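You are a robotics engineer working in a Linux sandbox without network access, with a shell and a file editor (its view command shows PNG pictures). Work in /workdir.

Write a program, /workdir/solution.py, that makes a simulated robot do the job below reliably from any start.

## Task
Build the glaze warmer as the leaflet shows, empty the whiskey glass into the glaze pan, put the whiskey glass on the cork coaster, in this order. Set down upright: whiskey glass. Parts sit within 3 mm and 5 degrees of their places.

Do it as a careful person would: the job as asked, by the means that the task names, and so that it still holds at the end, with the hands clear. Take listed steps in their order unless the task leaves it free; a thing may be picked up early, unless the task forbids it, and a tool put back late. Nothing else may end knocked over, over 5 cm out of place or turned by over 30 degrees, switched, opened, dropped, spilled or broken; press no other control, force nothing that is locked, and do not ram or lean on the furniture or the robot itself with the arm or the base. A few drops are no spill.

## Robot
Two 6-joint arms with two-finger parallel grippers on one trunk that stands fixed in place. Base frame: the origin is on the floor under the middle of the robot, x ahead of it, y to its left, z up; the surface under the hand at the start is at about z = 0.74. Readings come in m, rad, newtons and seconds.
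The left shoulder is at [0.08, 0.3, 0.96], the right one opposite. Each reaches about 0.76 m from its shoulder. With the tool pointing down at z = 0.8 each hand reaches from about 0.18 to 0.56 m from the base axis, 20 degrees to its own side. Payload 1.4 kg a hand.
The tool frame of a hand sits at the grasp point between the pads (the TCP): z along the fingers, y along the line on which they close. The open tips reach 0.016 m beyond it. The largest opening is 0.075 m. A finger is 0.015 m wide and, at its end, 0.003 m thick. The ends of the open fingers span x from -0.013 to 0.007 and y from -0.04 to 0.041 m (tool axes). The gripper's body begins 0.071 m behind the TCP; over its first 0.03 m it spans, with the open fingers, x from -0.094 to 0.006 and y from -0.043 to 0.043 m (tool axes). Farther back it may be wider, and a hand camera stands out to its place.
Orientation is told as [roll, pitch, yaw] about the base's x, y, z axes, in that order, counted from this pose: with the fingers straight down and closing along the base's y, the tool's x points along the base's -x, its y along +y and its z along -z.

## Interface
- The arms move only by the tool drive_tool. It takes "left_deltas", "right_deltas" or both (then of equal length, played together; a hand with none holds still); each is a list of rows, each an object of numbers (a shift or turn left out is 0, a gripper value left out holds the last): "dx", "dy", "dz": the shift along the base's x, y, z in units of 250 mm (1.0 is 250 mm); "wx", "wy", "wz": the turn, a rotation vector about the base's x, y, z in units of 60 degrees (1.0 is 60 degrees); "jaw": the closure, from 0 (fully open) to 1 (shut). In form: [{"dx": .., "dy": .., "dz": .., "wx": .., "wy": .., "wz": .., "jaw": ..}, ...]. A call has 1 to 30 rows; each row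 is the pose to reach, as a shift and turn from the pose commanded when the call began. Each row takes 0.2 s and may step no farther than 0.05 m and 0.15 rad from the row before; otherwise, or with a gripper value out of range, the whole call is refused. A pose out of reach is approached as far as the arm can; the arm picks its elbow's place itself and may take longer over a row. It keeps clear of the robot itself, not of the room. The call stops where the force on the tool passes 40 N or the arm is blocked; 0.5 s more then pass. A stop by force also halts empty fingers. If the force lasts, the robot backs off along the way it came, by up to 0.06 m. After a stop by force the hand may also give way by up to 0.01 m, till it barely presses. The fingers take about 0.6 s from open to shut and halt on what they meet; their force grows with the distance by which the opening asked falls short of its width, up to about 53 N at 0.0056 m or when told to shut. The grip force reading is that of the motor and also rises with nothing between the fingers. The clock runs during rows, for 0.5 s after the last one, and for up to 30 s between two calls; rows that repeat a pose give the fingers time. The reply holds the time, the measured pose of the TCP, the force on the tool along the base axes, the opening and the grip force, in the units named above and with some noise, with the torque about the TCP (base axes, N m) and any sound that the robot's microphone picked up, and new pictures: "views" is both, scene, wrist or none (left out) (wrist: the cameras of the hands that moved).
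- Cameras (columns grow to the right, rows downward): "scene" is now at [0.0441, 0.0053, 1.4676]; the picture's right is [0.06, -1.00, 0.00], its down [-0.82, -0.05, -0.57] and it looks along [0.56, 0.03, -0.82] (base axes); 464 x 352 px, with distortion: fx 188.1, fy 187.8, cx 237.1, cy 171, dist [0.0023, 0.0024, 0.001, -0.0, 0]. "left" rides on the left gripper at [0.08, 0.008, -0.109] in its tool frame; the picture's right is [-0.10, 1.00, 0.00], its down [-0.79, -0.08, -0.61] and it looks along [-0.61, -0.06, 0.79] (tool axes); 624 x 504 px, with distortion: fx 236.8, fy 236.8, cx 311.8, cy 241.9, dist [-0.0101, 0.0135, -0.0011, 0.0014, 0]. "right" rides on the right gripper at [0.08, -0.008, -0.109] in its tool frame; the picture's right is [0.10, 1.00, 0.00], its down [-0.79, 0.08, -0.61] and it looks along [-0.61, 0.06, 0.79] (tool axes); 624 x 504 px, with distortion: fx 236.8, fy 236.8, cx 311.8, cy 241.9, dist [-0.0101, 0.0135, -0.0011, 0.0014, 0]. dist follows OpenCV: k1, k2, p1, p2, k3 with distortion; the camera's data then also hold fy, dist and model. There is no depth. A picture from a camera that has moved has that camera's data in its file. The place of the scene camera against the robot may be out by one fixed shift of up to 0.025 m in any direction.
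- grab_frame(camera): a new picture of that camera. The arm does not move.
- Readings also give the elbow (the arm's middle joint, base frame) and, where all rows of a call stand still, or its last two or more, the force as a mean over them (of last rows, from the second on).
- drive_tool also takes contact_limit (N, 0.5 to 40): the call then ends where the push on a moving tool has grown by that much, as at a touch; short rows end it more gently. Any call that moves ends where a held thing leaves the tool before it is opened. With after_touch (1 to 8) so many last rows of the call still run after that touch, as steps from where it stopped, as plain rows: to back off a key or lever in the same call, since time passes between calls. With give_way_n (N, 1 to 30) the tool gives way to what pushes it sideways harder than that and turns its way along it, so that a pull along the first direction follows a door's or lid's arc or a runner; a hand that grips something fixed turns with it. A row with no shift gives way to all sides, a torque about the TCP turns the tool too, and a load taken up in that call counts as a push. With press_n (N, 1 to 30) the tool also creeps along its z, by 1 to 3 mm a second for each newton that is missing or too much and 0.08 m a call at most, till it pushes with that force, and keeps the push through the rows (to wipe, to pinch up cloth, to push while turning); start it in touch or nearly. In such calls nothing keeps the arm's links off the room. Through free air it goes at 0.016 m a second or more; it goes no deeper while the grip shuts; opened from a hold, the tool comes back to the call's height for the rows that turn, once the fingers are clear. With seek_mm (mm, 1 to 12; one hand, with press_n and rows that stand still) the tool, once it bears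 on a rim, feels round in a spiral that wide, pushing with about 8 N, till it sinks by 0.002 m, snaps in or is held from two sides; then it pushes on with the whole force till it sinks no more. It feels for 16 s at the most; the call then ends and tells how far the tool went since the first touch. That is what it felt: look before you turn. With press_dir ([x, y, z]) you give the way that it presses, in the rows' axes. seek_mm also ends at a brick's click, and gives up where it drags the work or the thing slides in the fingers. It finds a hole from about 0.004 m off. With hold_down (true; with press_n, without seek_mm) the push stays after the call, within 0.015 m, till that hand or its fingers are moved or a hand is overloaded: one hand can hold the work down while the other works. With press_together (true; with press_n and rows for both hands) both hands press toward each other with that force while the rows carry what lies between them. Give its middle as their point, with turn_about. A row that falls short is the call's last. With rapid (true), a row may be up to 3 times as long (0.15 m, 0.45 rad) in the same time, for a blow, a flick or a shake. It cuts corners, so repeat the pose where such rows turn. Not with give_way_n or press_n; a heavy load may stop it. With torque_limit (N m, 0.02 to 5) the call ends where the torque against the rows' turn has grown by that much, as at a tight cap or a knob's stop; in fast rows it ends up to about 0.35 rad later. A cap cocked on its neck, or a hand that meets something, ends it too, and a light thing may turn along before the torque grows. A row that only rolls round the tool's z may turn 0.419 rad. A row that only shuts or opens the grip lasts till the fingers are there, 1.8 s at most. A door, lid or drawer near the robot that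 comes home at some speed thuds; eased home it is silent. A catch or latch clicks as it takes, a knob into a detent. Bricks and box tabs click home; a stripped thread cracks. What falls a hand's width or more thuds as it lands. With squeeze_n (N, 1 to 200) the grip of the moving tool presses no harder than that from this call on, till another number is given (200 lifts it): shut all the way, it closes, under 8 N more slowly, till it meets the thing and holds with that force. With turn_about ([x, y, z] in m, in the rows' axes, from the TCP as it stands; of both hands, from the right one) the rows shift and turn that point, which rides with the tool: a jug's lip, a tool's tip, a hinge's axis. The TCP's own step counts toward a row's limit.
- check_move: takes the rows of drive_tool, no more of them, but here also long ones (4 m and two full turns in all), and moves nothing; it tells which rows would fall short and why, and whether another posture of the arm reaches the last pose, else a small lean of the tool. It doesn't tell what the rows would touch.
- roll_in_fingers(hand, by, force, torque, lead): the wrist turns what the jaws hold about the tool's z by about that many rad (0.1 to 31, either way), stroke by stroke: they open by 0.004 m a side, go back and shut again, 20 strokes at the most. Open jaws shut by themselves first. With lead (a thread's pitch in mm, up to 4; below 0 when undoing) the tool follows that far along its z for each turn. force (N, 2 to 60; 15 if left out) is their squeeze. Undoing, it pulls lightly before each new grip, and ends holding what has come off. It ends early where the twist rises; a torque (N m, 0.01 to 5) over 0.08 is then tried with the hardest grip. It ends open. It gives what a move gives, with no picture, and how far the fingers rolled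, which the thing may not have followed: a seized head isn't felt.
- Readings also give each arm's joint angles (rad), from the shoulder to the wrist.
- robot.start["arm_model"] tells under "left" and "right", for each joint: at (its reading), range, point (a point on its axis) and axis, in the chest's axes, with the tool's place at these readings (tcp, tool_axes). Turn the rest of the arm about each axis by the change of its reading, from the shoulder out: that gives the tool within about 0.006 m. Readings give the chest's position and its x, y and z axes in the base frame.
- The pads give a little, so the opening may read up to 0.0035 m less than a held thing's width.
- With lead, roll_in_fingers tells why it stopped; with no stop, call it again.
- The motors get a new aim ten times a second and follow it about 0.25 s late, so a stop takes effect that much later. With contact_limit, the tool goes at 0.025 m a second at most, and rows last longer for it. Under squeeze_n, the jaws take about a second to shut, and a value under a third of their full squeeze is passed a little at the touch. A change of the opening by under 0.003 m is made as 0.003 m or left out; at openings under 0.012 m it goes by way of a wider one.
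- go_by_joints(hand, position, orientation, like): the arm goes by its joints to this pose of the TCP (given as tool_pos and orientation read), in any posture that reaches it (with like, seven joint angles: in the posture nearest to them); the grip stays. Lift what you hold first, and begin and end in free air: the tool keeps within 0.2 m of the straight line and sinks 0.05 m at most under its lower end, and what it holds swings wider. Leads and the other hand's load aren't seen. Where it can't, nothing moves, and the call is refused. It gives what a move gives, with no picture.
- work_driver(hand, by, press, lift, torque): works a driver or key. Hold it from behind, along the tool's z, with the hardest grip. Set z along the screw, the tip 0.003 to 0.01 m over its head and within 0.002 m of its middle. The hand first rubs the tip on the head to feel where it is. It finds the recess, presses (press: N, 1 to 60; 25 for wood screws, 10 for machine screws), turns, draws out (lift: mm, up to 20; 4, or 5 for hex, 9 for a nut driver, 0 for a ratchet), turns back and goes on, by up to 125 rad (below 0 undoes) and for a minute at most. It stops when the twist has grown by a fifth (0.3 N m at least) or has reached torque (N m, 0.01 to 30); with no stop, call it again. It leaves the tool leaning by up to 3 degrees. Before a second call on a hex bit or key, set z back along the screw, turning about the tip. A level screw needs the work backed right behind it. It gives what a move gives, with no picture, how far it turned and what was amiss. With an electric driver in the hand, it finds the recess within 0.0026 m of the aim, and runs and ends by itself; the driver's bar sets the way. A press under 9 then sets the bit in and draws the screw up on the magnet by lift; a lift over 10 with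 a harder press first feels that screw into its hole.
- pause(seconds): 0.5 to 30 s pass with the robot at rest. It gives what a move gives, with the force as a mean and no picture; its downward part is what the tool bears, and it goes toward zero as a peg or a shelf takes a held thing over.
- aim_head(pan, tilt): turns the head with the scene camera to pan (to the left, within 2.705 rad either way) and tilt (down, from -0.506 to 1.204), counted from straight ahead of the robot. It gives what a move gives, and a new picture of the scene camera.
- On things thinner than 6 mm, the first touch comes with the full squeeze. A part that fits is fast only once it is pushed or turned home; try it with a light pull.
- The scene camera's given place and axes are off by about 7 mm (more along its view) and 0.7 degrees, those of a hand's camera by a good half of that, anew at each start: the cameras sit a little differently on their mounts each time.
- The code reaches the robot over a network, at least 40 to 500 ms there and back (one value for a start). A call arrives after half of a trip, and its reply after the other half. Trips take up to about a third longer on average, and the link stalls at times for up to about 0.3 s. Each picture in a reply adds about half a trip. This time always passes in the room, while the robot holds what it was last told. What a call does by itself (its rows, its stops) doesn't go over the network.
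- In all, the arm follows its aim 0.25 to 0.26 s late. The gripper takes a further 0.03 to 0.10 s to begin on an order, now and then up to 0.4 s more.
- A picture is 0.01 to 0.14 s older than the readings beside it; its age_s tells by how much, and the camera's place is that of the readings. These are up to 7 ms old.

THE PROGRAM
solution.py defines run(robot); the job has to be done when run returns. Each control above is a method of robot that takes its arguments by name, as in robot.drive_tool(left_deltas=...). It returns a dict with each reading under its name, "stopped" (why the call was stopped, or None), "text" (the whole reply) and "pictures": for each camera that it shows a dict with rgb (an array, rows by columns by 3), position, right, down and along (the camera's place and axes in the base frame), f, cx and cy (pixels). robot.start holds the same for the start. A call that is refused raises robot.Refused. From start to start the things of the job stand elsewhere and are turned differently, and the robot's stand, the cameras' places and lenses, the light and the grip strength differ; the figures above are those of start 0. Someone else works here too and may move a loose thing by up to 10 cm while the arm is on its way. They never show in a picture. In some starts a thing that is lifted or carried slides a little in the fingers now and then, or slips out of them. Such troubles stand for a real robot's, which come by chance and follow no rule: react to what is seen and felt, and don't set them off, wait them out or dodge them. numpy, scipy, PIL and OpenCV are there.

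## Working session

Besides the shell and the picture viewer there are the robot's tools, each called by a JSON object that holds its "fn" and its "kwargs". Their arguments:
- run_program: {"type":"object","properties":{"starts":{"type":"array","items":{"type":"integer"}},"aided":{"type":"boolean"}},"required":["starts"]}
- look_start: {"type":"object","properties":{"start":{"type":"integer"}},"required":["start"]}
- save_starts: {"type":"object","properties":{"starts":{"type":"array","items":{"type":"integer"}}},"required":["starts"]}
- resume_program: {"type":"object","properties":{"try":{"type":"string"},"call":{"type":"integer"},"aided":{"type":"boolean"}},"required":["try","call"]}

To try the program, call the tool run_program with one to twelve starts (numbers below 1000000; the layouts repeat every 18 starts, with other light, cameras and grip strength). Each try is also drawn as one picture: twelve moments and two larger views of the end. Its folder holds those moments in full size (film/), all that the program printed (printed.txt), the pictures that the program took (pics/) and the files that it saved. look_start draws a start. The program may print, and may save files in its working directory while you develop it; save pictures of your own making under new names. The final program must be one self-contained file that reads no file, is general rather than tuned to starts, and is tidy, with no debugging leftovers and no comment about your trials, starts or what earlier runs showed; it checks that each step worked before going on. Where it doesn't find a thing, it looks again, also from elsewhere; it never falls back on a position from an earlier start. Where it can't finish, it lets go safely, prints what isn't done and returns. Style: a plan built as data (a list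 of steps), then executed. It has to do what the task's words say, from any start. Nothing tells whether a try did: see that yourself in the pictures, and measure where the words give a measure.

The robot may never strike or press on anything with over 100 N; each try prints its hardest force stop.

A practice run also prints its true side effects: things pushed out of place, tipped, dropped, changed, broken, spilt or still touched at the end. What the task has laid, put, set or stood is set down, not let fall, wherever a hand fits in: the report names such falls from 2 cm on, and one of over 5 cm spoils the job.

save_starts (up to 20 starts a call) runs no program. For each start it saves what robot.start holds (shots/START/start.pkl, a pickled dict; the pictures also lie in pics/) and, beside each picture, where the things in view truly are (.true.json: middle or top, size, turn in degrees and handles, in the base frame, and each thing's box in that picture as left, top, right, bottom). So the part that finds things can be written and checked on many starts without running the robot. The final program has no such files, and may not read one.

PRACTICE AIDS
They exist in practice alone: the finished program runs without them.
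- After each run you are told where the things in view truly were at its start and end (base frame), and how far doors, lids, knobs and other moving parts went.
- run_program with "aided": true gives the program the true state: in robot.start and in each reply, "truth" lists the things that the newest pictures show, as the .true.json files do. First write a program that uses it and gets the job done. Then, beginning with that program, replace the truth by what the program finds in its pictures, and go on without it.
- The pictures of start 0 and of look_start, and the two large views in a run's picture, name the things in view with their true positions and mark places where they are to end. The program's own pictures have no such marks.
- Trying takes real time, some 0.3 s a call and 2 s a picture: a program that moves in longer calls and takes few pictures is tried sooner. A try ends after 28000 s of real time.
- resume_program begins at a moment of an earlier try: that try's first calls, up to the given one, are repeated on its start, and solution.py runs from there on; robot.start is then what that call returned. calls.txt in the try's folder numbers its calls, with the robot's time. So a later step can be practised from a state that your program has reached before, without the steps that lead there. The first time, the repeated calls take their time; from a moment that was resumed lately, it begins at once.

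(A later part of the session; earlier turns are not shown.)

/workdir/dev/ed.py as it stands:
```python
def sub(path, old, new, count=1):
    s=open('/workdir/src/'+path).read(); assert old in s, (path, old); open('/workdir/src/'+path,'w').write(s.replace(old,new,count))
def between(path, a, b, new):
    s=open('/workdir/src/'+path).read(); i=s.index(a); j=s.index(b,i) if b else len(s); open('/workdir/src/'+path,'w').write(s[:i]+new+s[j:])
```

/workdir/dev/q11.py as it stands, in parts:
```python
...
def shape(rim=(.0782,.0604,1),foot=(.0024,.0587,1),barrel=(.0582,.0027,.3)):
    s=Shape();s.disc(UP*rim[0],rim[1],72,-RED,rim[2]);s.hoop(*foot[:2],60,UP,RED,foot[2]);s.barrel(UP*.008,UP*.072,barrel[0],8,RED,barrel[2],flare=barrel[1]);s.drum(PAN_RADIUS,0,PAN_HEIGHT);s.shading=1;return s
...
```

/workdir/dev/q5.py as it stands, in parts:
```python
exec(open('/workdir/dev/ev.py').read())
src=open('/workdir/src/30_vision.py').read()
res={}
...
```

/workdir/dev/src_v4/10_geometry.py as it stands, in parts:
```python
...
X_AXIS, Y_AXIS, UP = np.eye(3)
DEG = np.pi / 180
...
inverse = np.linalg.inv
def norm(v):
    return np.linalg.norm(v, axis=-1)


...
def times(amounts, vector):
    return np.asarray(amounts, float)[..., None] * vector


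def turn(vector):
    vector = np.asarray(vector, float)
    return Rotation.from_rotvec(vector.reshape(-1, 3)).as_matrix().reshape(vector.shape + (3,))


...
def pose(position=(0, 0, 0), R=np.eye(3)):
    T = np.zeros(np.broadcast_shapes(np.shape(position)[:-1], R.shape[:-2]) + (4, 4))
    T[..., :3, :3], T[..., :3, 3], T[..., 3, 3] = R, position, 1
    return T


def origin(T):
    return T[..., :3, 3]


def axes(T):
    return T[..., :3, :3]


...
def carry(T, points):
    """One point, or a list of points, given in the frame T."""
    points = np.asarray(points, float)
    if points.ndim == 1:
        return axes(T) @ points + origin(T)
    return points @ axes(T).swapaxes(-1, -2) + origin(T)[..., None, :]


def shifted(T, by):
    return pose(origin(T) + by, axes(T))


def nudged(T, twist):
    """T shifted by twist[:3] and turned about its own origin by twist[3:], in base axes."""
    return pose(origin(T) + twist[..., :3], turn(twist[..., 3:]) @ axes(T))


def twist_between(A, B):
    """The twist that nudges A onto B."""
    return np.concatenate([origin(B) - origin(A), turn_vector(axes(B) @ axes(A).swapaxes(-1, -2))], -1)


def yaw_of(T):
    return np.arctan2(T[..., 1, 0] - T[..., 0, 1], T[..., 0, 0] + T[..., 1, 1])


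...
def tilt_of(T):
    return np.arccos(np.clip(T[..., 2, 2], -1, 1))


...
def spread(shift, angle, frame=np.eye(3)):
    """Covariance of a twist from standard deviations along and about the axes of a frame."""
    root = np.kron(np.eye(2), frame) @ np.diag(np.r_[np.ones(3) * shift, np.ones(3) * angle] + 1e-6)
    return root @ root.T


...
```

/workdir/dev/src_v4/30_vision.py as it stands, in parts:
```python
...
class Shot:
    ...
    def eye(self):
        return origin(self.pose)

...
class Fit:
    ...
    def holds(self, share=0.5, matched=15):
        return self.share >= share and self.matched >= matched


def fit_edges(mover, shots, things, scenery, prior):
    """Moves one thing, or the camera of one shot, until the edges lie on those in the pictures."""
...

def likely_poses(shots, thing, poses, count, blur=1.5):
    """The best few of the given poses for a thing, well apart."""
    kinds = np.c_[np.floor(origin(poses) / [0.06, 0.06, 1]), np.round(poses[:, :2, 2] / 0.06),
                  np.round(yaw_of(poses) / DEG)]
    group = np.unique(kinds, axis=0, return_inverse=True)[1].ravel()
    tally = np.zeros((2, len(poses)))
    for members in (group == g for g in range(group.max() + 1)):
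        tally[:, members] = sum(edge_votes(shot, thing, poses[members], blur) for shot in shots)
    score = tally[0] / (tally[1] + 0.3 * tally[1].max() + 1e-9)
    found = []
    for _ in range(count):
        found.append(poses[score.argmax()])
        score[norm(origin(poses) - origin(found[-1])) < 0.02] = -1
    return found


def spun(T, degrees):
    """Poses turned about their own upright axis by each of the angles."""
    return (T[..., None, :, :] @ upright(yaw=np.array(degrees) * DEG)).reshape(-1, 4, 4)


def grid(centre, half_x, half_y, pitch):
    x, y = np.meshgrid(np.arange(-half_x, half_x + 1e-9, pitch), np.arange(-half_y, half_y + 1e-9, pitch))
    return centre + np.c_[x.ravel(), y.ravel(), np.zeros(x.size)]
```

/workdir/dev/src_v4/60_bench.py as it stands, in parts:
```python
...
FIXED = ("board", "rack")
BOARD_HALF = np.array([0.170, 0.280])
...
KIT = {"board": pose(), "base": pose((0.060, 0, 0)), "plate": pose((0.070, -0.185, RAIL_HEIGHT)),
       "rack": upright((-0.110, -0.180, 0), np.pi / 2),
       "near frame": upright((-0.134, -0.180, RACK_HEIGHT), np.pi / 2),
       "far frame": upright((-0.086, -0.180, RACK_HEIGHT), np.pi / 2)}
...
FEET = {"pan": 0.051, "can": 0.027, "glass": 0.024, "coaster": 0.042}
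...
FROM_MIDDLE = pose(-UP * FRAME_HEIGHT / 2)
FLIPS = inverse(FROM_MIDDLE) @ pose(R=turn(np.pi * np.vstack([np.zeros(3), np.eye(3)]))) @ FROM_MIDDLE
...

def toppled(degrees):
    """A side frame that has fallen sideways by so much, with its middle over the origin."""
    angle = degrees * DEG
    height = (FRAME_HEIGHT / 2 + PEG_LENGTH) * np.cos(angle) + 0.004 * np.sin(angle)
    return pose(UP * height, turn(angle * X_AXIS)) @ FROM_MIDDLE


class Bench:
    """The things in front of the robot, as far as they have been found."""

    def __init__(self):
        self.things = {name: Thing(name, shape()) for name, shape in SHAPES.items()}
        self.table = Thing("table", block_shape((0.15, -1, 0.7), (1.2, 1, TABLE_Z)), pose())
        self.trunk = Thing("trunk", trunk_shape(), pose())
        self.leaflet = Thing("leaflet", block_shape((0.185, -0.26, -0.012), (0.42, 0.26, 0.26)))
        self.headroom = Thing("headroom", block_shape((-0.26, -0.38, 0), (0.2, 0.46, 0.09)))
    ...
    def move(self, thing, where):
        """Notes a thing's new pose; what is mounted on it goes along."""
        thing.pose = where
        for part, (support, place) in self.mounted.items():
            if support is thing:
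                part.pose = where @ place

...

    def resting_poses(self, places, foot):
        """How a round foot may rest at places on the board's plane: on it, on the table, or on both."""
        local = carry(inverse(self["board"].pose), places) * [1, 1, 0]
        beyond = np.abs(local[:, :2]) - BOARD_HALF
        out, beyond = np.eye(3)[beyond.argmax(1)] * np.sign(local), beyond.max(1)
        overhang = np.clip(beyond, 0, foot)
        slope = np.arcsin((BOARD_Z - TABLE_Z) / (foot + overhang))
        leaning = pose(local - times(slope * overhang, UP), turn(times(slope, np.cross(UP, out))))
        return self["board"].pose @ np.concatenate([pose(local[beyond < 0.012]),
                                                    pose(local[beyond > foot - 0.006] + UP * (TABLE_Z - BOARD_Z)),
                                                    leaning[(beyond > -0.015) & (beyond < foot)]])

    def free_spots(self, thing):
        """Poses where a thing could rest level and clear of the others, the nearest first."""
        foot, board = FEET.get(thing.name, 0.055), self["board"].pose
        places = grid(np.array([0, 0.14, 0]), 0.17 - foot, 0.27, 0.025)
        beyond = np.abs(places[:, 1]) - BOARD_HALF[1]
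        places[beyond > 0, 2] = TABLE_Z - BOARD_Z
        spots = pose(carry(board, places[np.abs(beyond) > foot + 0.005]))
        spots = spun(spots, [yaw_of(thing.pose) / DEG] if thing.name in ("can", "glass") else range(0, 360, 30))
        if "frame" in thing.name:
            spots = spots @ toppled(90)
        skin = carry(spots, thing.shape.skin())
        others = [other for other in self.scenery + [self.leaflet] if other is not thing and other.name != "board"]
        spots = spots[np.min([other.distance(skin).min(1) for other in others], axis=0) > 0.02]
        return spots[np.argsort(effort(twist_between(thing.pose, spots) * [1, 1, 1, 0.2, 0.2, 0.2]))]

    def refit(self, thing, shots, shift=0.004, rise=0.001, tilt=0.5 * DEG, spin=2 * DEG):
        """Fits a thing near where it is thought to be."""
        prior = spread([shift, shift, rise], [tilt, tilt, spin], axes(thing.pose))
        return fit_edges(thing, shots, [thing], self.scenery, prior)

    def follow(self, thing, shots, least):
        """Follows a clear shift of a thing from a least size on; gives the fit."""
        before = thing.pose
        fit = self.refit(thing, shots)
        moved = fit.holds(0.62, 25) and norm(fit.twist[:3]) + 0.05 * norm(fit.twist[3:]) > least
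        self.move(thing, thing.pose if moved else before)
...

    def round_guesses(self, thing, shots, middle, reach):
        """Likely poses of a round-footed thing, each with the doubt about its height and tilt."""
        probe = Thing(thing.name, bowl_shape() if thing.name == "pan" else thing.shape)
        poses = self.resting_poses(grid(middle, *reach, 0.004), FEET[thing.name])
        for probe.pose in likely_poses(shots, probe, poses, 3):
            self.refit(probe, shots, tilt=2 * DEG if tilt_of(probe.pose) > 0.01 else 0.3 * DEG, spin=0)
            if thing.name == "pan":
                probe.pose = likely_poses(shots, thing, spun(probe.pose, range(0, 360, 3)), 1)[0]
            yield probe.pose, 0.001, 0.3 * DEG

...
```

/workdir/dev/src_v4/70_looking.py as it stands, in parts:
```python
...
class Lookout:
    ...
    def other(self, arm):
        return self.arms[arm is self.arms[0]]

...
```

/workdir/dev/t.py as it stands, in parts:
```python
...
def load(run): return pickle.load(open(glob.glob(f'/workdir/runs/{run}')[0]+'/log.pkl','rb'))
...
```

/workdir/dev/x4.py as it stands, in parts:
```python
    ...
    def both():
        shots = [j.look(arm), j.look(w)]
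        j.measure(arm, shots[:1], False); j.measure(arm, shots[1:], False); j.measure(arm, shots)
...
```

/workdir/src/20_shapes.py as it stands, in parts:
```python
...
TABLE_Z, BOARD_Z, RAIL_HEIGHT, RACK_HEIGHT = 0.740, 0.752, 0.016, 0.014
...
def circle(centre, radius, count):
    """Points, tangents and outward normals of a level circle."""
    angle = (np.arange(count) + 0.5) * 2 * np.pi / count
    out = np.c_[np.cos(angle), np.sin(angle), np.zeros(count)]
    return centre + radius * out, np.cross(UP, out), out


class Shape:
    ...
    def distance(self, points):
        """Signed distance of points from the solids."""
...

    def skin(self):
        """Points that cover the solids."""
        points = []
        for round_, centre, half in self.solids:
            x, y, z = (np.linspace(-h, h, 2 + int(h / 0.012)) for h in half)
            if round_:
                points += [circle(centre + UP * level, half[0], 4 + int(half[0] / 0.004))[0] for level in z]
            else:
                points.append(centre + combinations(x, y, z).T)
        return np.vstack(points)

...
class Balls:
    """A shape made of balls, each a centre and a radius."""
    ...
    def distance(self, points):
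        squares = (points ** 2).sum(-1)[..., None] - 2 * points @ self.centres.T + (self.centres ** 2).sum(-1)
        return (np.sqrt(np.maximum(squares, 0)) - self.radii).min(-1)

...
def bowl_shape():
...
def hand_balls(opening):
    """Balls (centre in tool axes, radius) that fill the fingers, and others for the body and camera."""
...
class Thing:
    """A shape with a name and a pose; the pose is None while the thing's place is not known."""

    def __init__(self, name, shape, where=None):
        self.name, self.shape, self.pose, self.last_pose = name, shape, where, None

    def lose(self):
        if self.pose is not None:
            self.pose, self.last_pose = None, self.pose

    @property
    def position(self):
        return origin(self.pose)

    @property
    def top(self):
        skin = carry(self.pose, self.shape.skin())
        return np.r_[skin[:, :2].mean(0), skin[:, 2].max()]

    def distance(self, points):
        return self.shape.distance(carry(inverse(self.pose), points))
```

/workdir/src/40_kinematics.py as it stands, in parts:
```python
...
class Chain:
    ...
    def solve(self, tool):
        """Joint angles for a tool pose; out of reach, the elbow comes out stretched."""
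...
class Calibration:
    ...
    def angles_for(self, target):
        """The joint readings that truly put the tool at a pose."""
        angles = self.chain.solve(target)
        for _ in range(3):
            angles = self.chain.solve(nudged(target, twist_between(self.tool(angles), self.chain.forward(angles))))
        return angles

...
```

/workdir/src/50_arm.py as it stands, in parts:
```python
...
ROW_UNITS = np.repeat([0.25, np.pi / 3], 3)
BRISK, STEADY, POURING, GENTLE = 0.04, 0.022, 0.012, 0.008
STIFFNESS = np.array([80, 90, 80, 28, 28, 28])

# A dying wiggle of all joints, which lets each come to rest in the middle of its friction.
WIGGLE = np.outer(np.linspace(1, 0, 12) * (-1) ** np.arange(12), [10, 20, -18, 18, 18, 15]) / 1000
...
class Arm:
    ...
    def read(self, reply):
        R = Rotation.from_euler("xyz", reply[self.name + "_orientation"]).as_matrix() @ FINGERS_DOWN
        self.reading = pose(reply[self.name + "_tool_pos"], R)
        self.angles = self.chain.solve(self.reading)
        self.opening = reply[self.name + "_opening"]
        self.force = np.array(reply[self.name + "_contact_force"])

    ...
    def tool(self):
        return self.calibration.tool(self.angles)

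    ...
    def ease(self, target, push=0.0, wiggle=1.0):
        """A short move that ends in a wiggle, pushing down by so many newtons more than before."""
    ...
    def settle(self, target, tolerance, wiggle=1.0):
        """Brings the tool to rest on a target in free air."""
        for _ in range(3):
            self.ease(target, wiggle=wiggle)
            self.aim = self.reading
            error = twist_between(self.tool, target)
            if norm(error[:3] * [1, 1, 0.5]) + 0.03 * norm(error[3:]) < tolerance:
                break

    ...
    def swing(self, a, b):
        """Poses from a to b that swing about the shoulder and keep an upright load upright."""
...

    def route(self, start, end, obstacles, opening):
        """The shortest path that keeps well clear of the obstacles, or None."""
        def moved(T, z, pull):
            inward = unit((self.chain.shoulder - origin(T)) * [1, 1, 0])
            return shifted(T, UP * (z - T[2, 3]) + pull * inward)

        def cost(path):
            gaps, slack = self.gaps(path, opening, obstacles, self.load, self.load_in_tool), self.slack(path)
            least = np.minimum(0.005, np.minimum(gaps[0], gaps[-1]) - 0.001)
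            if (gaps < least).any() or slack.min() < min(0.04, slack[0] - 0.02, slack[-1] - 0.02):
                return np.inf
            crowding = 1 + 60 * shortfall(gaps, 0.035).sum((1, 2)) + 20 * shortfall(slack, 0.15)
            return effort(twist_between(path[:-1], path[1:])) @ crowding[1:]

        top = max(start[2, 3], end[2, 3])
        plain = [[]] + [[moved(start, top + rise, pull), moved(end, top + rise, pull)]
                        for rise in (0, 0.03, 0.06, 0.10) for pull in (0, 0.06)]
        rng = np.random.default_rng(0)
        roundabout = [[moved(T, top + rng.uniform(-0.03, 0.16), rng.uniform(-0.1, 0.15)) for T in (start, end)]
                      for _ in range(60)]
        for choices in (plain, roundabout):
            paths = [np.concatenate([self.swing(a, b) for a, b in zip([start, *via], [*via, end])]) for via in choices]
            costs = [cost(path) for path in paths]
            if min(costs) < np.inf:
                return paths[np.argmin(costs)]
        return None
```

```bash
cd /workdir; python3 - <<'E'
exec(open('/workdir/dev/ed.py').read())
# ---- shapes / vision
sub('20_shapes.py','''    def skin(self):
        """Points that cover the solids."""
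        points = []
        for round_, centre, half in self.solids:
            x, y, z = (np.linspace(-h, h, 2 + int(h / 0.012)) for h in half)
            if round_:
                points += [circle(centre + UP * level, half[0], 4 + int(half[0] / 0.004))[0] for level in z]
''','''    def skin(self, pitch=0.024):
        """Points that cover the solids."""
        points = []
        for round_, centre, half in self.solids:
            x, y, z = (np.linspace(-h, h, 2 + int(2 * h / pitch)) for h in half)
            if round_:
                points += [circle(centre + UP * level, half[0], 4 + int(6 * half[0] / pitch))[0] for level in z]
''')
sub('30_vision.py','''def likely_poses(shots, thing, poses, count, blur=1.5):
    """The best few of the given poses for a thing, well apart."""
    kinds = np.c_[np.floor(origin(poses) / [0.06, 0.06, 1]), np.round(poses[:, :2, 2] / 0.06),
                  np.round(yaw_of(poses) / DEG)]
    group = np.unique(kinds, axis=0, return_inverse=True)[1].ravel()
''','''def likely_poses(shots, thing, poses, count, blur=1.5):
    """The best few of the given poses for a thing, well apart."""
    kinds = np.c_[np.floor(origin(poses)[:, :2] / (0.04 * max(blur, 1.5))), np.round(axes(poses).reshape(-1, 9) / 0.035)]
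    group = np.unique(kinds + 0.0, axis=0, return_inverse=True)[1].ravel()
''')
# ---- arm
sub('50_arm.py','''    @property
    def body(self):
        """The arm and hand as a thing in the room."""
        joints, hand = self.chain.joints(self.angles), np.vstack(hand_balls(self.opening))
        links = np.vstack([np.linspace(a, b, 7) for a, b in zip(joints, joints[1:])])
        balls = [np.c_[links, np.full(len(links), 0.045)], np.c_[self.chain.balls(self.angles), ARM_RADII],
                 np.c_[carry(self.tool, hand[:, :3]), hand[:, 3] + 0.004]]
        return Thing(self.name + " arm", Balls(np.vstack(balls)), pose())
''','''    @property
    def body(self):
        return self.body_at(self.tool, self.opening)

    def body_at(self, tool, opening):
        """The arm and hand as a thing in the room."""
        angles, hand = self.chain.solve(tool), np.vstack(hand_balls(opening))
        joints = self.chain.joints(angles)
        links = np.vstack([np.linspace(a, b, 7) for a, b in zip(joints, joints[1:])])
        balls = [np.c_[links, np.full(len(links), 0.045)], np.c_[self.chain.balls(angles), ARM_RADII],
                 np.c_[carry(tool, hand[:, :3]), hand[:, 3] + 0.004]]
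        return Thing(self.name + " arm", Balls(np.vstack(balls)), pose())
''')
sub('50_arm.py','''        """Brings the tool to rest on a target in free air."""
        for _ in range(3):
            self.ease(target, wiggle=wiggle)
            self.aim = self.reading
''','''        """Brings the tool to rest on a target in free air; later moves allow for a miss that may recur."""
        for _ in range(3):
            self.ease(target, wiggle=wiggle)
            miss = twist_between(self.aim, self.reading)
            self.aim = nudged(self.aim, miss * np.clip(np.abs(miss) / BEYOND_CHANCE, 0.5, 1))
''')
sub('50_arm.py','''STIFFNESS = np.array([80, 90, 80, 28, 28, 28])
''','''STIFFNESS = np.array([80, 90, 80, 28, 28, 28])
BEYOND_CHANCE = np.array([0.004, 0.004, 0.005, 0.012, 0.012, 0.012])
''')
sub('50_arm.py','''    def route(self, start, end, obstacles, opening):''','''    def glide(self, a, b):
        """Poses from a to b on which all joints turn evenly."""
        start, end = self.calibration.angles_for(np.array([a, b]))
        return self.calibration.tool(np.linspace(start, end, 2 + int(np.abs(end - start).max() / 0.03)))

    def route(self, start, end, obstacles, opening):''')
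sub('50_arm.py','''        for choices in (plain, roundabout):
            paths = [np.concatenate([self.swing(a, b) for a, b in zip([start, *via], [*via, end])]) for via in choices]
''','''        ways = [self.swing] if self.load and self.load.name in VESSELS else [self.swing, self.glide]
        for choices, way in itertools.product((plain, roundabout), ways):
            paths = [np.concatenate([way(a, b) for a, b in zip([start, *via], [*via, end])]) for via in choices]
''')
sub('50_arm.py','''BRISK, STEADY''','''VESSELS = ("pan", "glass")
BRISK, STEADY''')
# ---- bench
between('60_bench.py','def toppled(degrees):','class Bench:','''# A side frame on its face, with its middle at the origin.
LYING = pose(R=turn(np.pi / 2 * X_AXIS)) @ FROM_MIDDLE


def tumbles(name):
    """Attitudes of a fallen thing, by spin and by tilt, and the numbers of the tilts next to each."""
    rest, most, spins = pose(), 180, [0]
    if "frame" in name:
        rest, most, spins = LYING, 80, range(0, 180, 10)
    elif name == "plate":
        most, spins = 65, range(0, 180, 9)
    index = np.arange(200)
    tilt = np.arccos(1 - index / 99.5)
    tilts = turn(times(tilt, circle(0, 1, 200)[0][index * 77 % 200]))[tilt <= most * DEG]
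    neighbours = np.argsort(-tilts[..., 2] @ tilts[..., 2].T)[:, 1:7]
    return tilts @ axes(spun(pose(), spins) @ rest)[:, None], neighbours


''')
sub('60_bench.py','''    def resting_poses(self, places, foot):
        """How a round foot may rest at places on the board's plane: on it, on the table, or on both."""
        local = carry(inverse(self["board"].pose), places) * [1, 1, 0]
        beyond = np.abs(local[:, :2]) - BOARD_HALF
        out, beyond = np.eye(3)[beyond.argmax(1)] * np.sign(local), beyond.max(1)
        overhang = np.clip(beyond, 0, foot)
        slope = np.arcsin((BOARD_Z - TABLE_Z) / (foot + overhang))
        leaning = pose(local - times(slope * overhang, UP), turn(times(slope, np.cross(UP, out))))
        return self["board"].pose @ np.concatenate([pose(local[beyond < 0.012]),
                                                    pose(local[beyond > foot - 0.006] + UP * (TABLE_Z - BOARD_Z)),
                                                    leaning[(beyond > -0.015) & (beyond < foot)]])
''','''    def nearest_edge(self, places):
        """The way out over the board's nearest edge, and how far beyond that edge each place is."""
        local = carry(inverse(self["board"].pose), places)
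        beyond = np.abs(local[..., :2]) - BOARD_HALF
        return (np.eye(3)[beyond.argmax(-1)] * np.sign(local)) @ axes(self["board"].pose).T, beyond.max(-1)

    def resting_poses(self, places, foot):
        """How a round foot may rest at places on the board's plane: on it, on the table, or on both."""
        out, beyond = self.nearest_edge(places)
        overhang = np.clip(beyond, 0, foot)
        slope = np.arcsin((BOARD_Z - TABLE_Z) / (foot + overhang))
        leaning = pose(places - times(slope * overhang, UP), turn(times(slope, np.cross(UP, out))))
        return np.concatenate([pose(places[beyond < 0.012]), leaning[(beyond > -0.015) & (beyond < foot)],
                               pose(places[beyond > foot - 0.006] + UP * (TABLE_Z - BOARD_Z))])

    def heights(self, places):
        """How high the known things reach at each place."""
        levels = np.arange(TABLE_Z, TABLE_Z + 0.18, 0.002)
        points = places[:, None] * [1, 1, 0] + times(levels, UP)
        return np.max([np.where(thing.distance(points) < 0.001, levels, TABLE_Z).max(1) for thing in self.scenery], 0)

    def fallen_poses(self, thing, middle, reach, pitch=0.007):
        """Poses near a place in which a fallen thing lies on the others and cannot tip any lower."""
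        skin, (attitudes, neighbours) = thing.shape.skin(0.01), tumbles(thing.name)
        centre, cells = (skin.min(0) + skin.max(0)) / 2, np.rint(np.array(reach) / pitch).astype(int)
        margin = 1 + int(norm(skin - centre).max() / pitch)
        places = grid(middle * [1, 1, 0], *cells * pitch, pitch)
        ground = self.heights(grid(middle, *(cells + margin) * pitch, pitch)).reshape(2 * (cells[::-1] + margin) + 1)
        ground = np.lib.stride_tricks.sliding_window_view(ground.astype(np.float32), 2 * cells[::-1] + 1)

        def height_of_centre(R):
            points = ((skin - centre) @ R.T).astype(np.float32)
            column, row = np.rint(points[:, :2].T / pitch).astype(int) + margin
            return (ground[row, column] - points[:, 2, None, None]).max(0).ravel()

        poses = []
        for tilts in attitudes:
            z = np.array([height_of_centre(R) for R in tilts])
            tilt, place = np.nonzero(z < z[neighbours].min(1) + 0.002)
            poses.append(pose(places[place] + times(z[tilt, place], UP), tilts[tilt]) @ pose(-centre))
        return np.concatenate(poses)
''')
sub('60_bench.py','''            spots = spots @ toppled(90)
''','''            spots = shifted(spots @ LYING, UP * 0.004) @ FLIPS[int(thing.pose[2, 1] < 0)]
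''')
sub('60_bench.py','''        prior = spread([shift, shift, rise], [tilt, tilt, spin], axes(thing.pose))
        return fit_edges(thing, shots, [thing], self.scenery, prior)

    def follow(self, thing, shots, least):
        """Follows a clear shift of a thing from a least size on; gives the fit."""
        before = thing.pose
        fit = self.refit(thing, shots)
''','''        return fit_edges(thing, shots, [thing], self.scenery, spread([shift, shift, rise], [tilt, tilt, spin]))

    def follow(self, thing, shots, least, **doubts):
        """Follows a clear shift of a thing from a least size on; gives the fit."""
        before = thing.pose
        fit = self.refit(thing, shots, **doubts)
''')
between('60_bench.py','    def round_guesses(',None,'''    def guesses(self, thing, shots, middle, reach):
        """Batches of likely poses for a thing, the usual ones first, with the doubt about their height and tilt."""
        probe = Thing(thing.name, bowl_shape() if thing.name == "pan" else thing.shape)
        board = self["board"].pose

        def best(poses, count, blur, rise, tilt):
            for probe.pose in likely_poses(shots, probe, poses, count, blur):
                self.refit(probe, shots, rise=rise, tilt=max(tilt, 0.15 * min(tilt_of(probe.pose), 0.3)), spin=tilt)
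                if thing.name == "pan":
                    probe.pose = likely_poses(shots, thing, spun(probe.pose, range(0, 360, 3)), 1)[0]
                yield probe.pose

        if thing.name in FEET:
            poses = self.resting_poses(grid(middle, *reach, 0.004), FEET[thing.name])
            yield best(poses, 3, 1.5, 0.001, 0.3 * DEG), 0.001, 0.3 * DEG
        elif thing.name == "base":
            poses = spun(pose(grid(middle, *reach, 0.007), axes(thing.last_pose)), range(-42, 43, 6))
            yield best(poses, 4, 2.5, 0.001, 0.3 * DEG), 0.001, 0.3 * DEG
        elif thing.name == "plate":
            yield [board @ KIT["plate"]], 0.002, DEG
        else:
            leans = pose(R=turn(times([0, -15, 15, -30, 30], DEG * X_AXIS)))
            yield [board @ KIT[slot] @ lean for lean in leans for slot in ("near frame", "far frame")], 0.002, 4 * DEG
        if thing.last_pose is not None and thing.name not in ("base", "glass", "coaster"):
            yield best(self.fallen_poses(probe, middle, reach), 8, 2.5, 0.006, 7 * DEG), 0.003, 3 * DEG

    def search(self, thing, shots, middle, reach):
        """Looks for a lost thing within reach (along x and y) of a place on the board's plane."""
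        others = [other for other in self.scenery if other.name not in FIXED and other not in self.mounted
                  and not (other.name == "base" and thing.last_pose is not None)]
        found = []
        for poses, rise, tilt in self.guesses(thing, shots, middle, reach):
            for thing.pose in poses:
                fit = self.refit(thing, shots, rise=rise, tilt=tilt, spin=3 * DEG)
                where, thing.pose = thing.pose, None
                skin = carry(where, thing.shape.skin())
                if fit.holds() and all(other.distance(skin).min() > -0.0035 for other in others):
                    found.append((fit, where))
            if any(fit.holds(0.75, 40) for fit, _ in found):
                break
        if found:
            self.move(thing, max(found, key=lambda f: f[0].share * f[0].matched)[1])


''')
E
grep -n "spread(" src/*.py | grep -v "def " | cut -c1-170
```

```text
src/10_geometry.py:122:    return lever @ spread(shift, angle, axes(pivot)) @ lever.T
src/50_arm.py:50:        fit_edges(self.lens, [self.lens], [fingers], (), spread(0.0035, 0.0035))
src/60_bench.py:92:            fit = fit_edges(shot, [shot], [kit], (), spread(0.015, 0.8 * DEG))
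src/60_bench.py:158:        return fit_edges(thing, shots, [thing], self.scenery, spread([shift, shift, rise], [tilt, tilt, spin]))
src/80_handling.py:55:            fit = fit_edges(thing, shots[1:], [thing], scenery, spread(0.0015, 0.3 * DEG))
```

```bash
cd /workdir && wc -l src/*.py && ls dev
```

```text
  129 src/10_geometry.py
  359 src/20_shapes.py
  248 src/30_vision.py
  123 src/40_kinematics.py
  235 src/50_arm.py
  211 src/60_bench.py
  168 src/70_looking.py
  126 src/75_grips.py
  258 src/80_handling.py
   56 src/90_plan.py
 1913 total
b1.py
b10.py
b2.py
b3.py
b4.py
b5.py
b6.py
b7.py
b8.py
b9.py
bundle.py
crop.py
e1.py
e2.py
e3.py
ed.py
ev.py
f1.py
f2.py
f3.py
fake.py
full.py
g1.py
g2.py
g3.py
g4.py
h1.py
j1.py
k1.py
k2.py
lay.py
lib0.py
mont.py
p1.py
p2.py
pour0.py
q1.py
q10.py
q11.py
q2.py
q3.py
q4.py
q5.py
q6.py
q7.py
q8.py
q9.py
rec.py
runs
shapes_p.py
show.py
src_v0
src_v1
src_v2
src_v3
src_v4
stat.py
t.py
v
vis0.py
w1.py
w2.py
x1.py
x2.py
x3.py
x4.py
x5.py
x6.py
z.py
```

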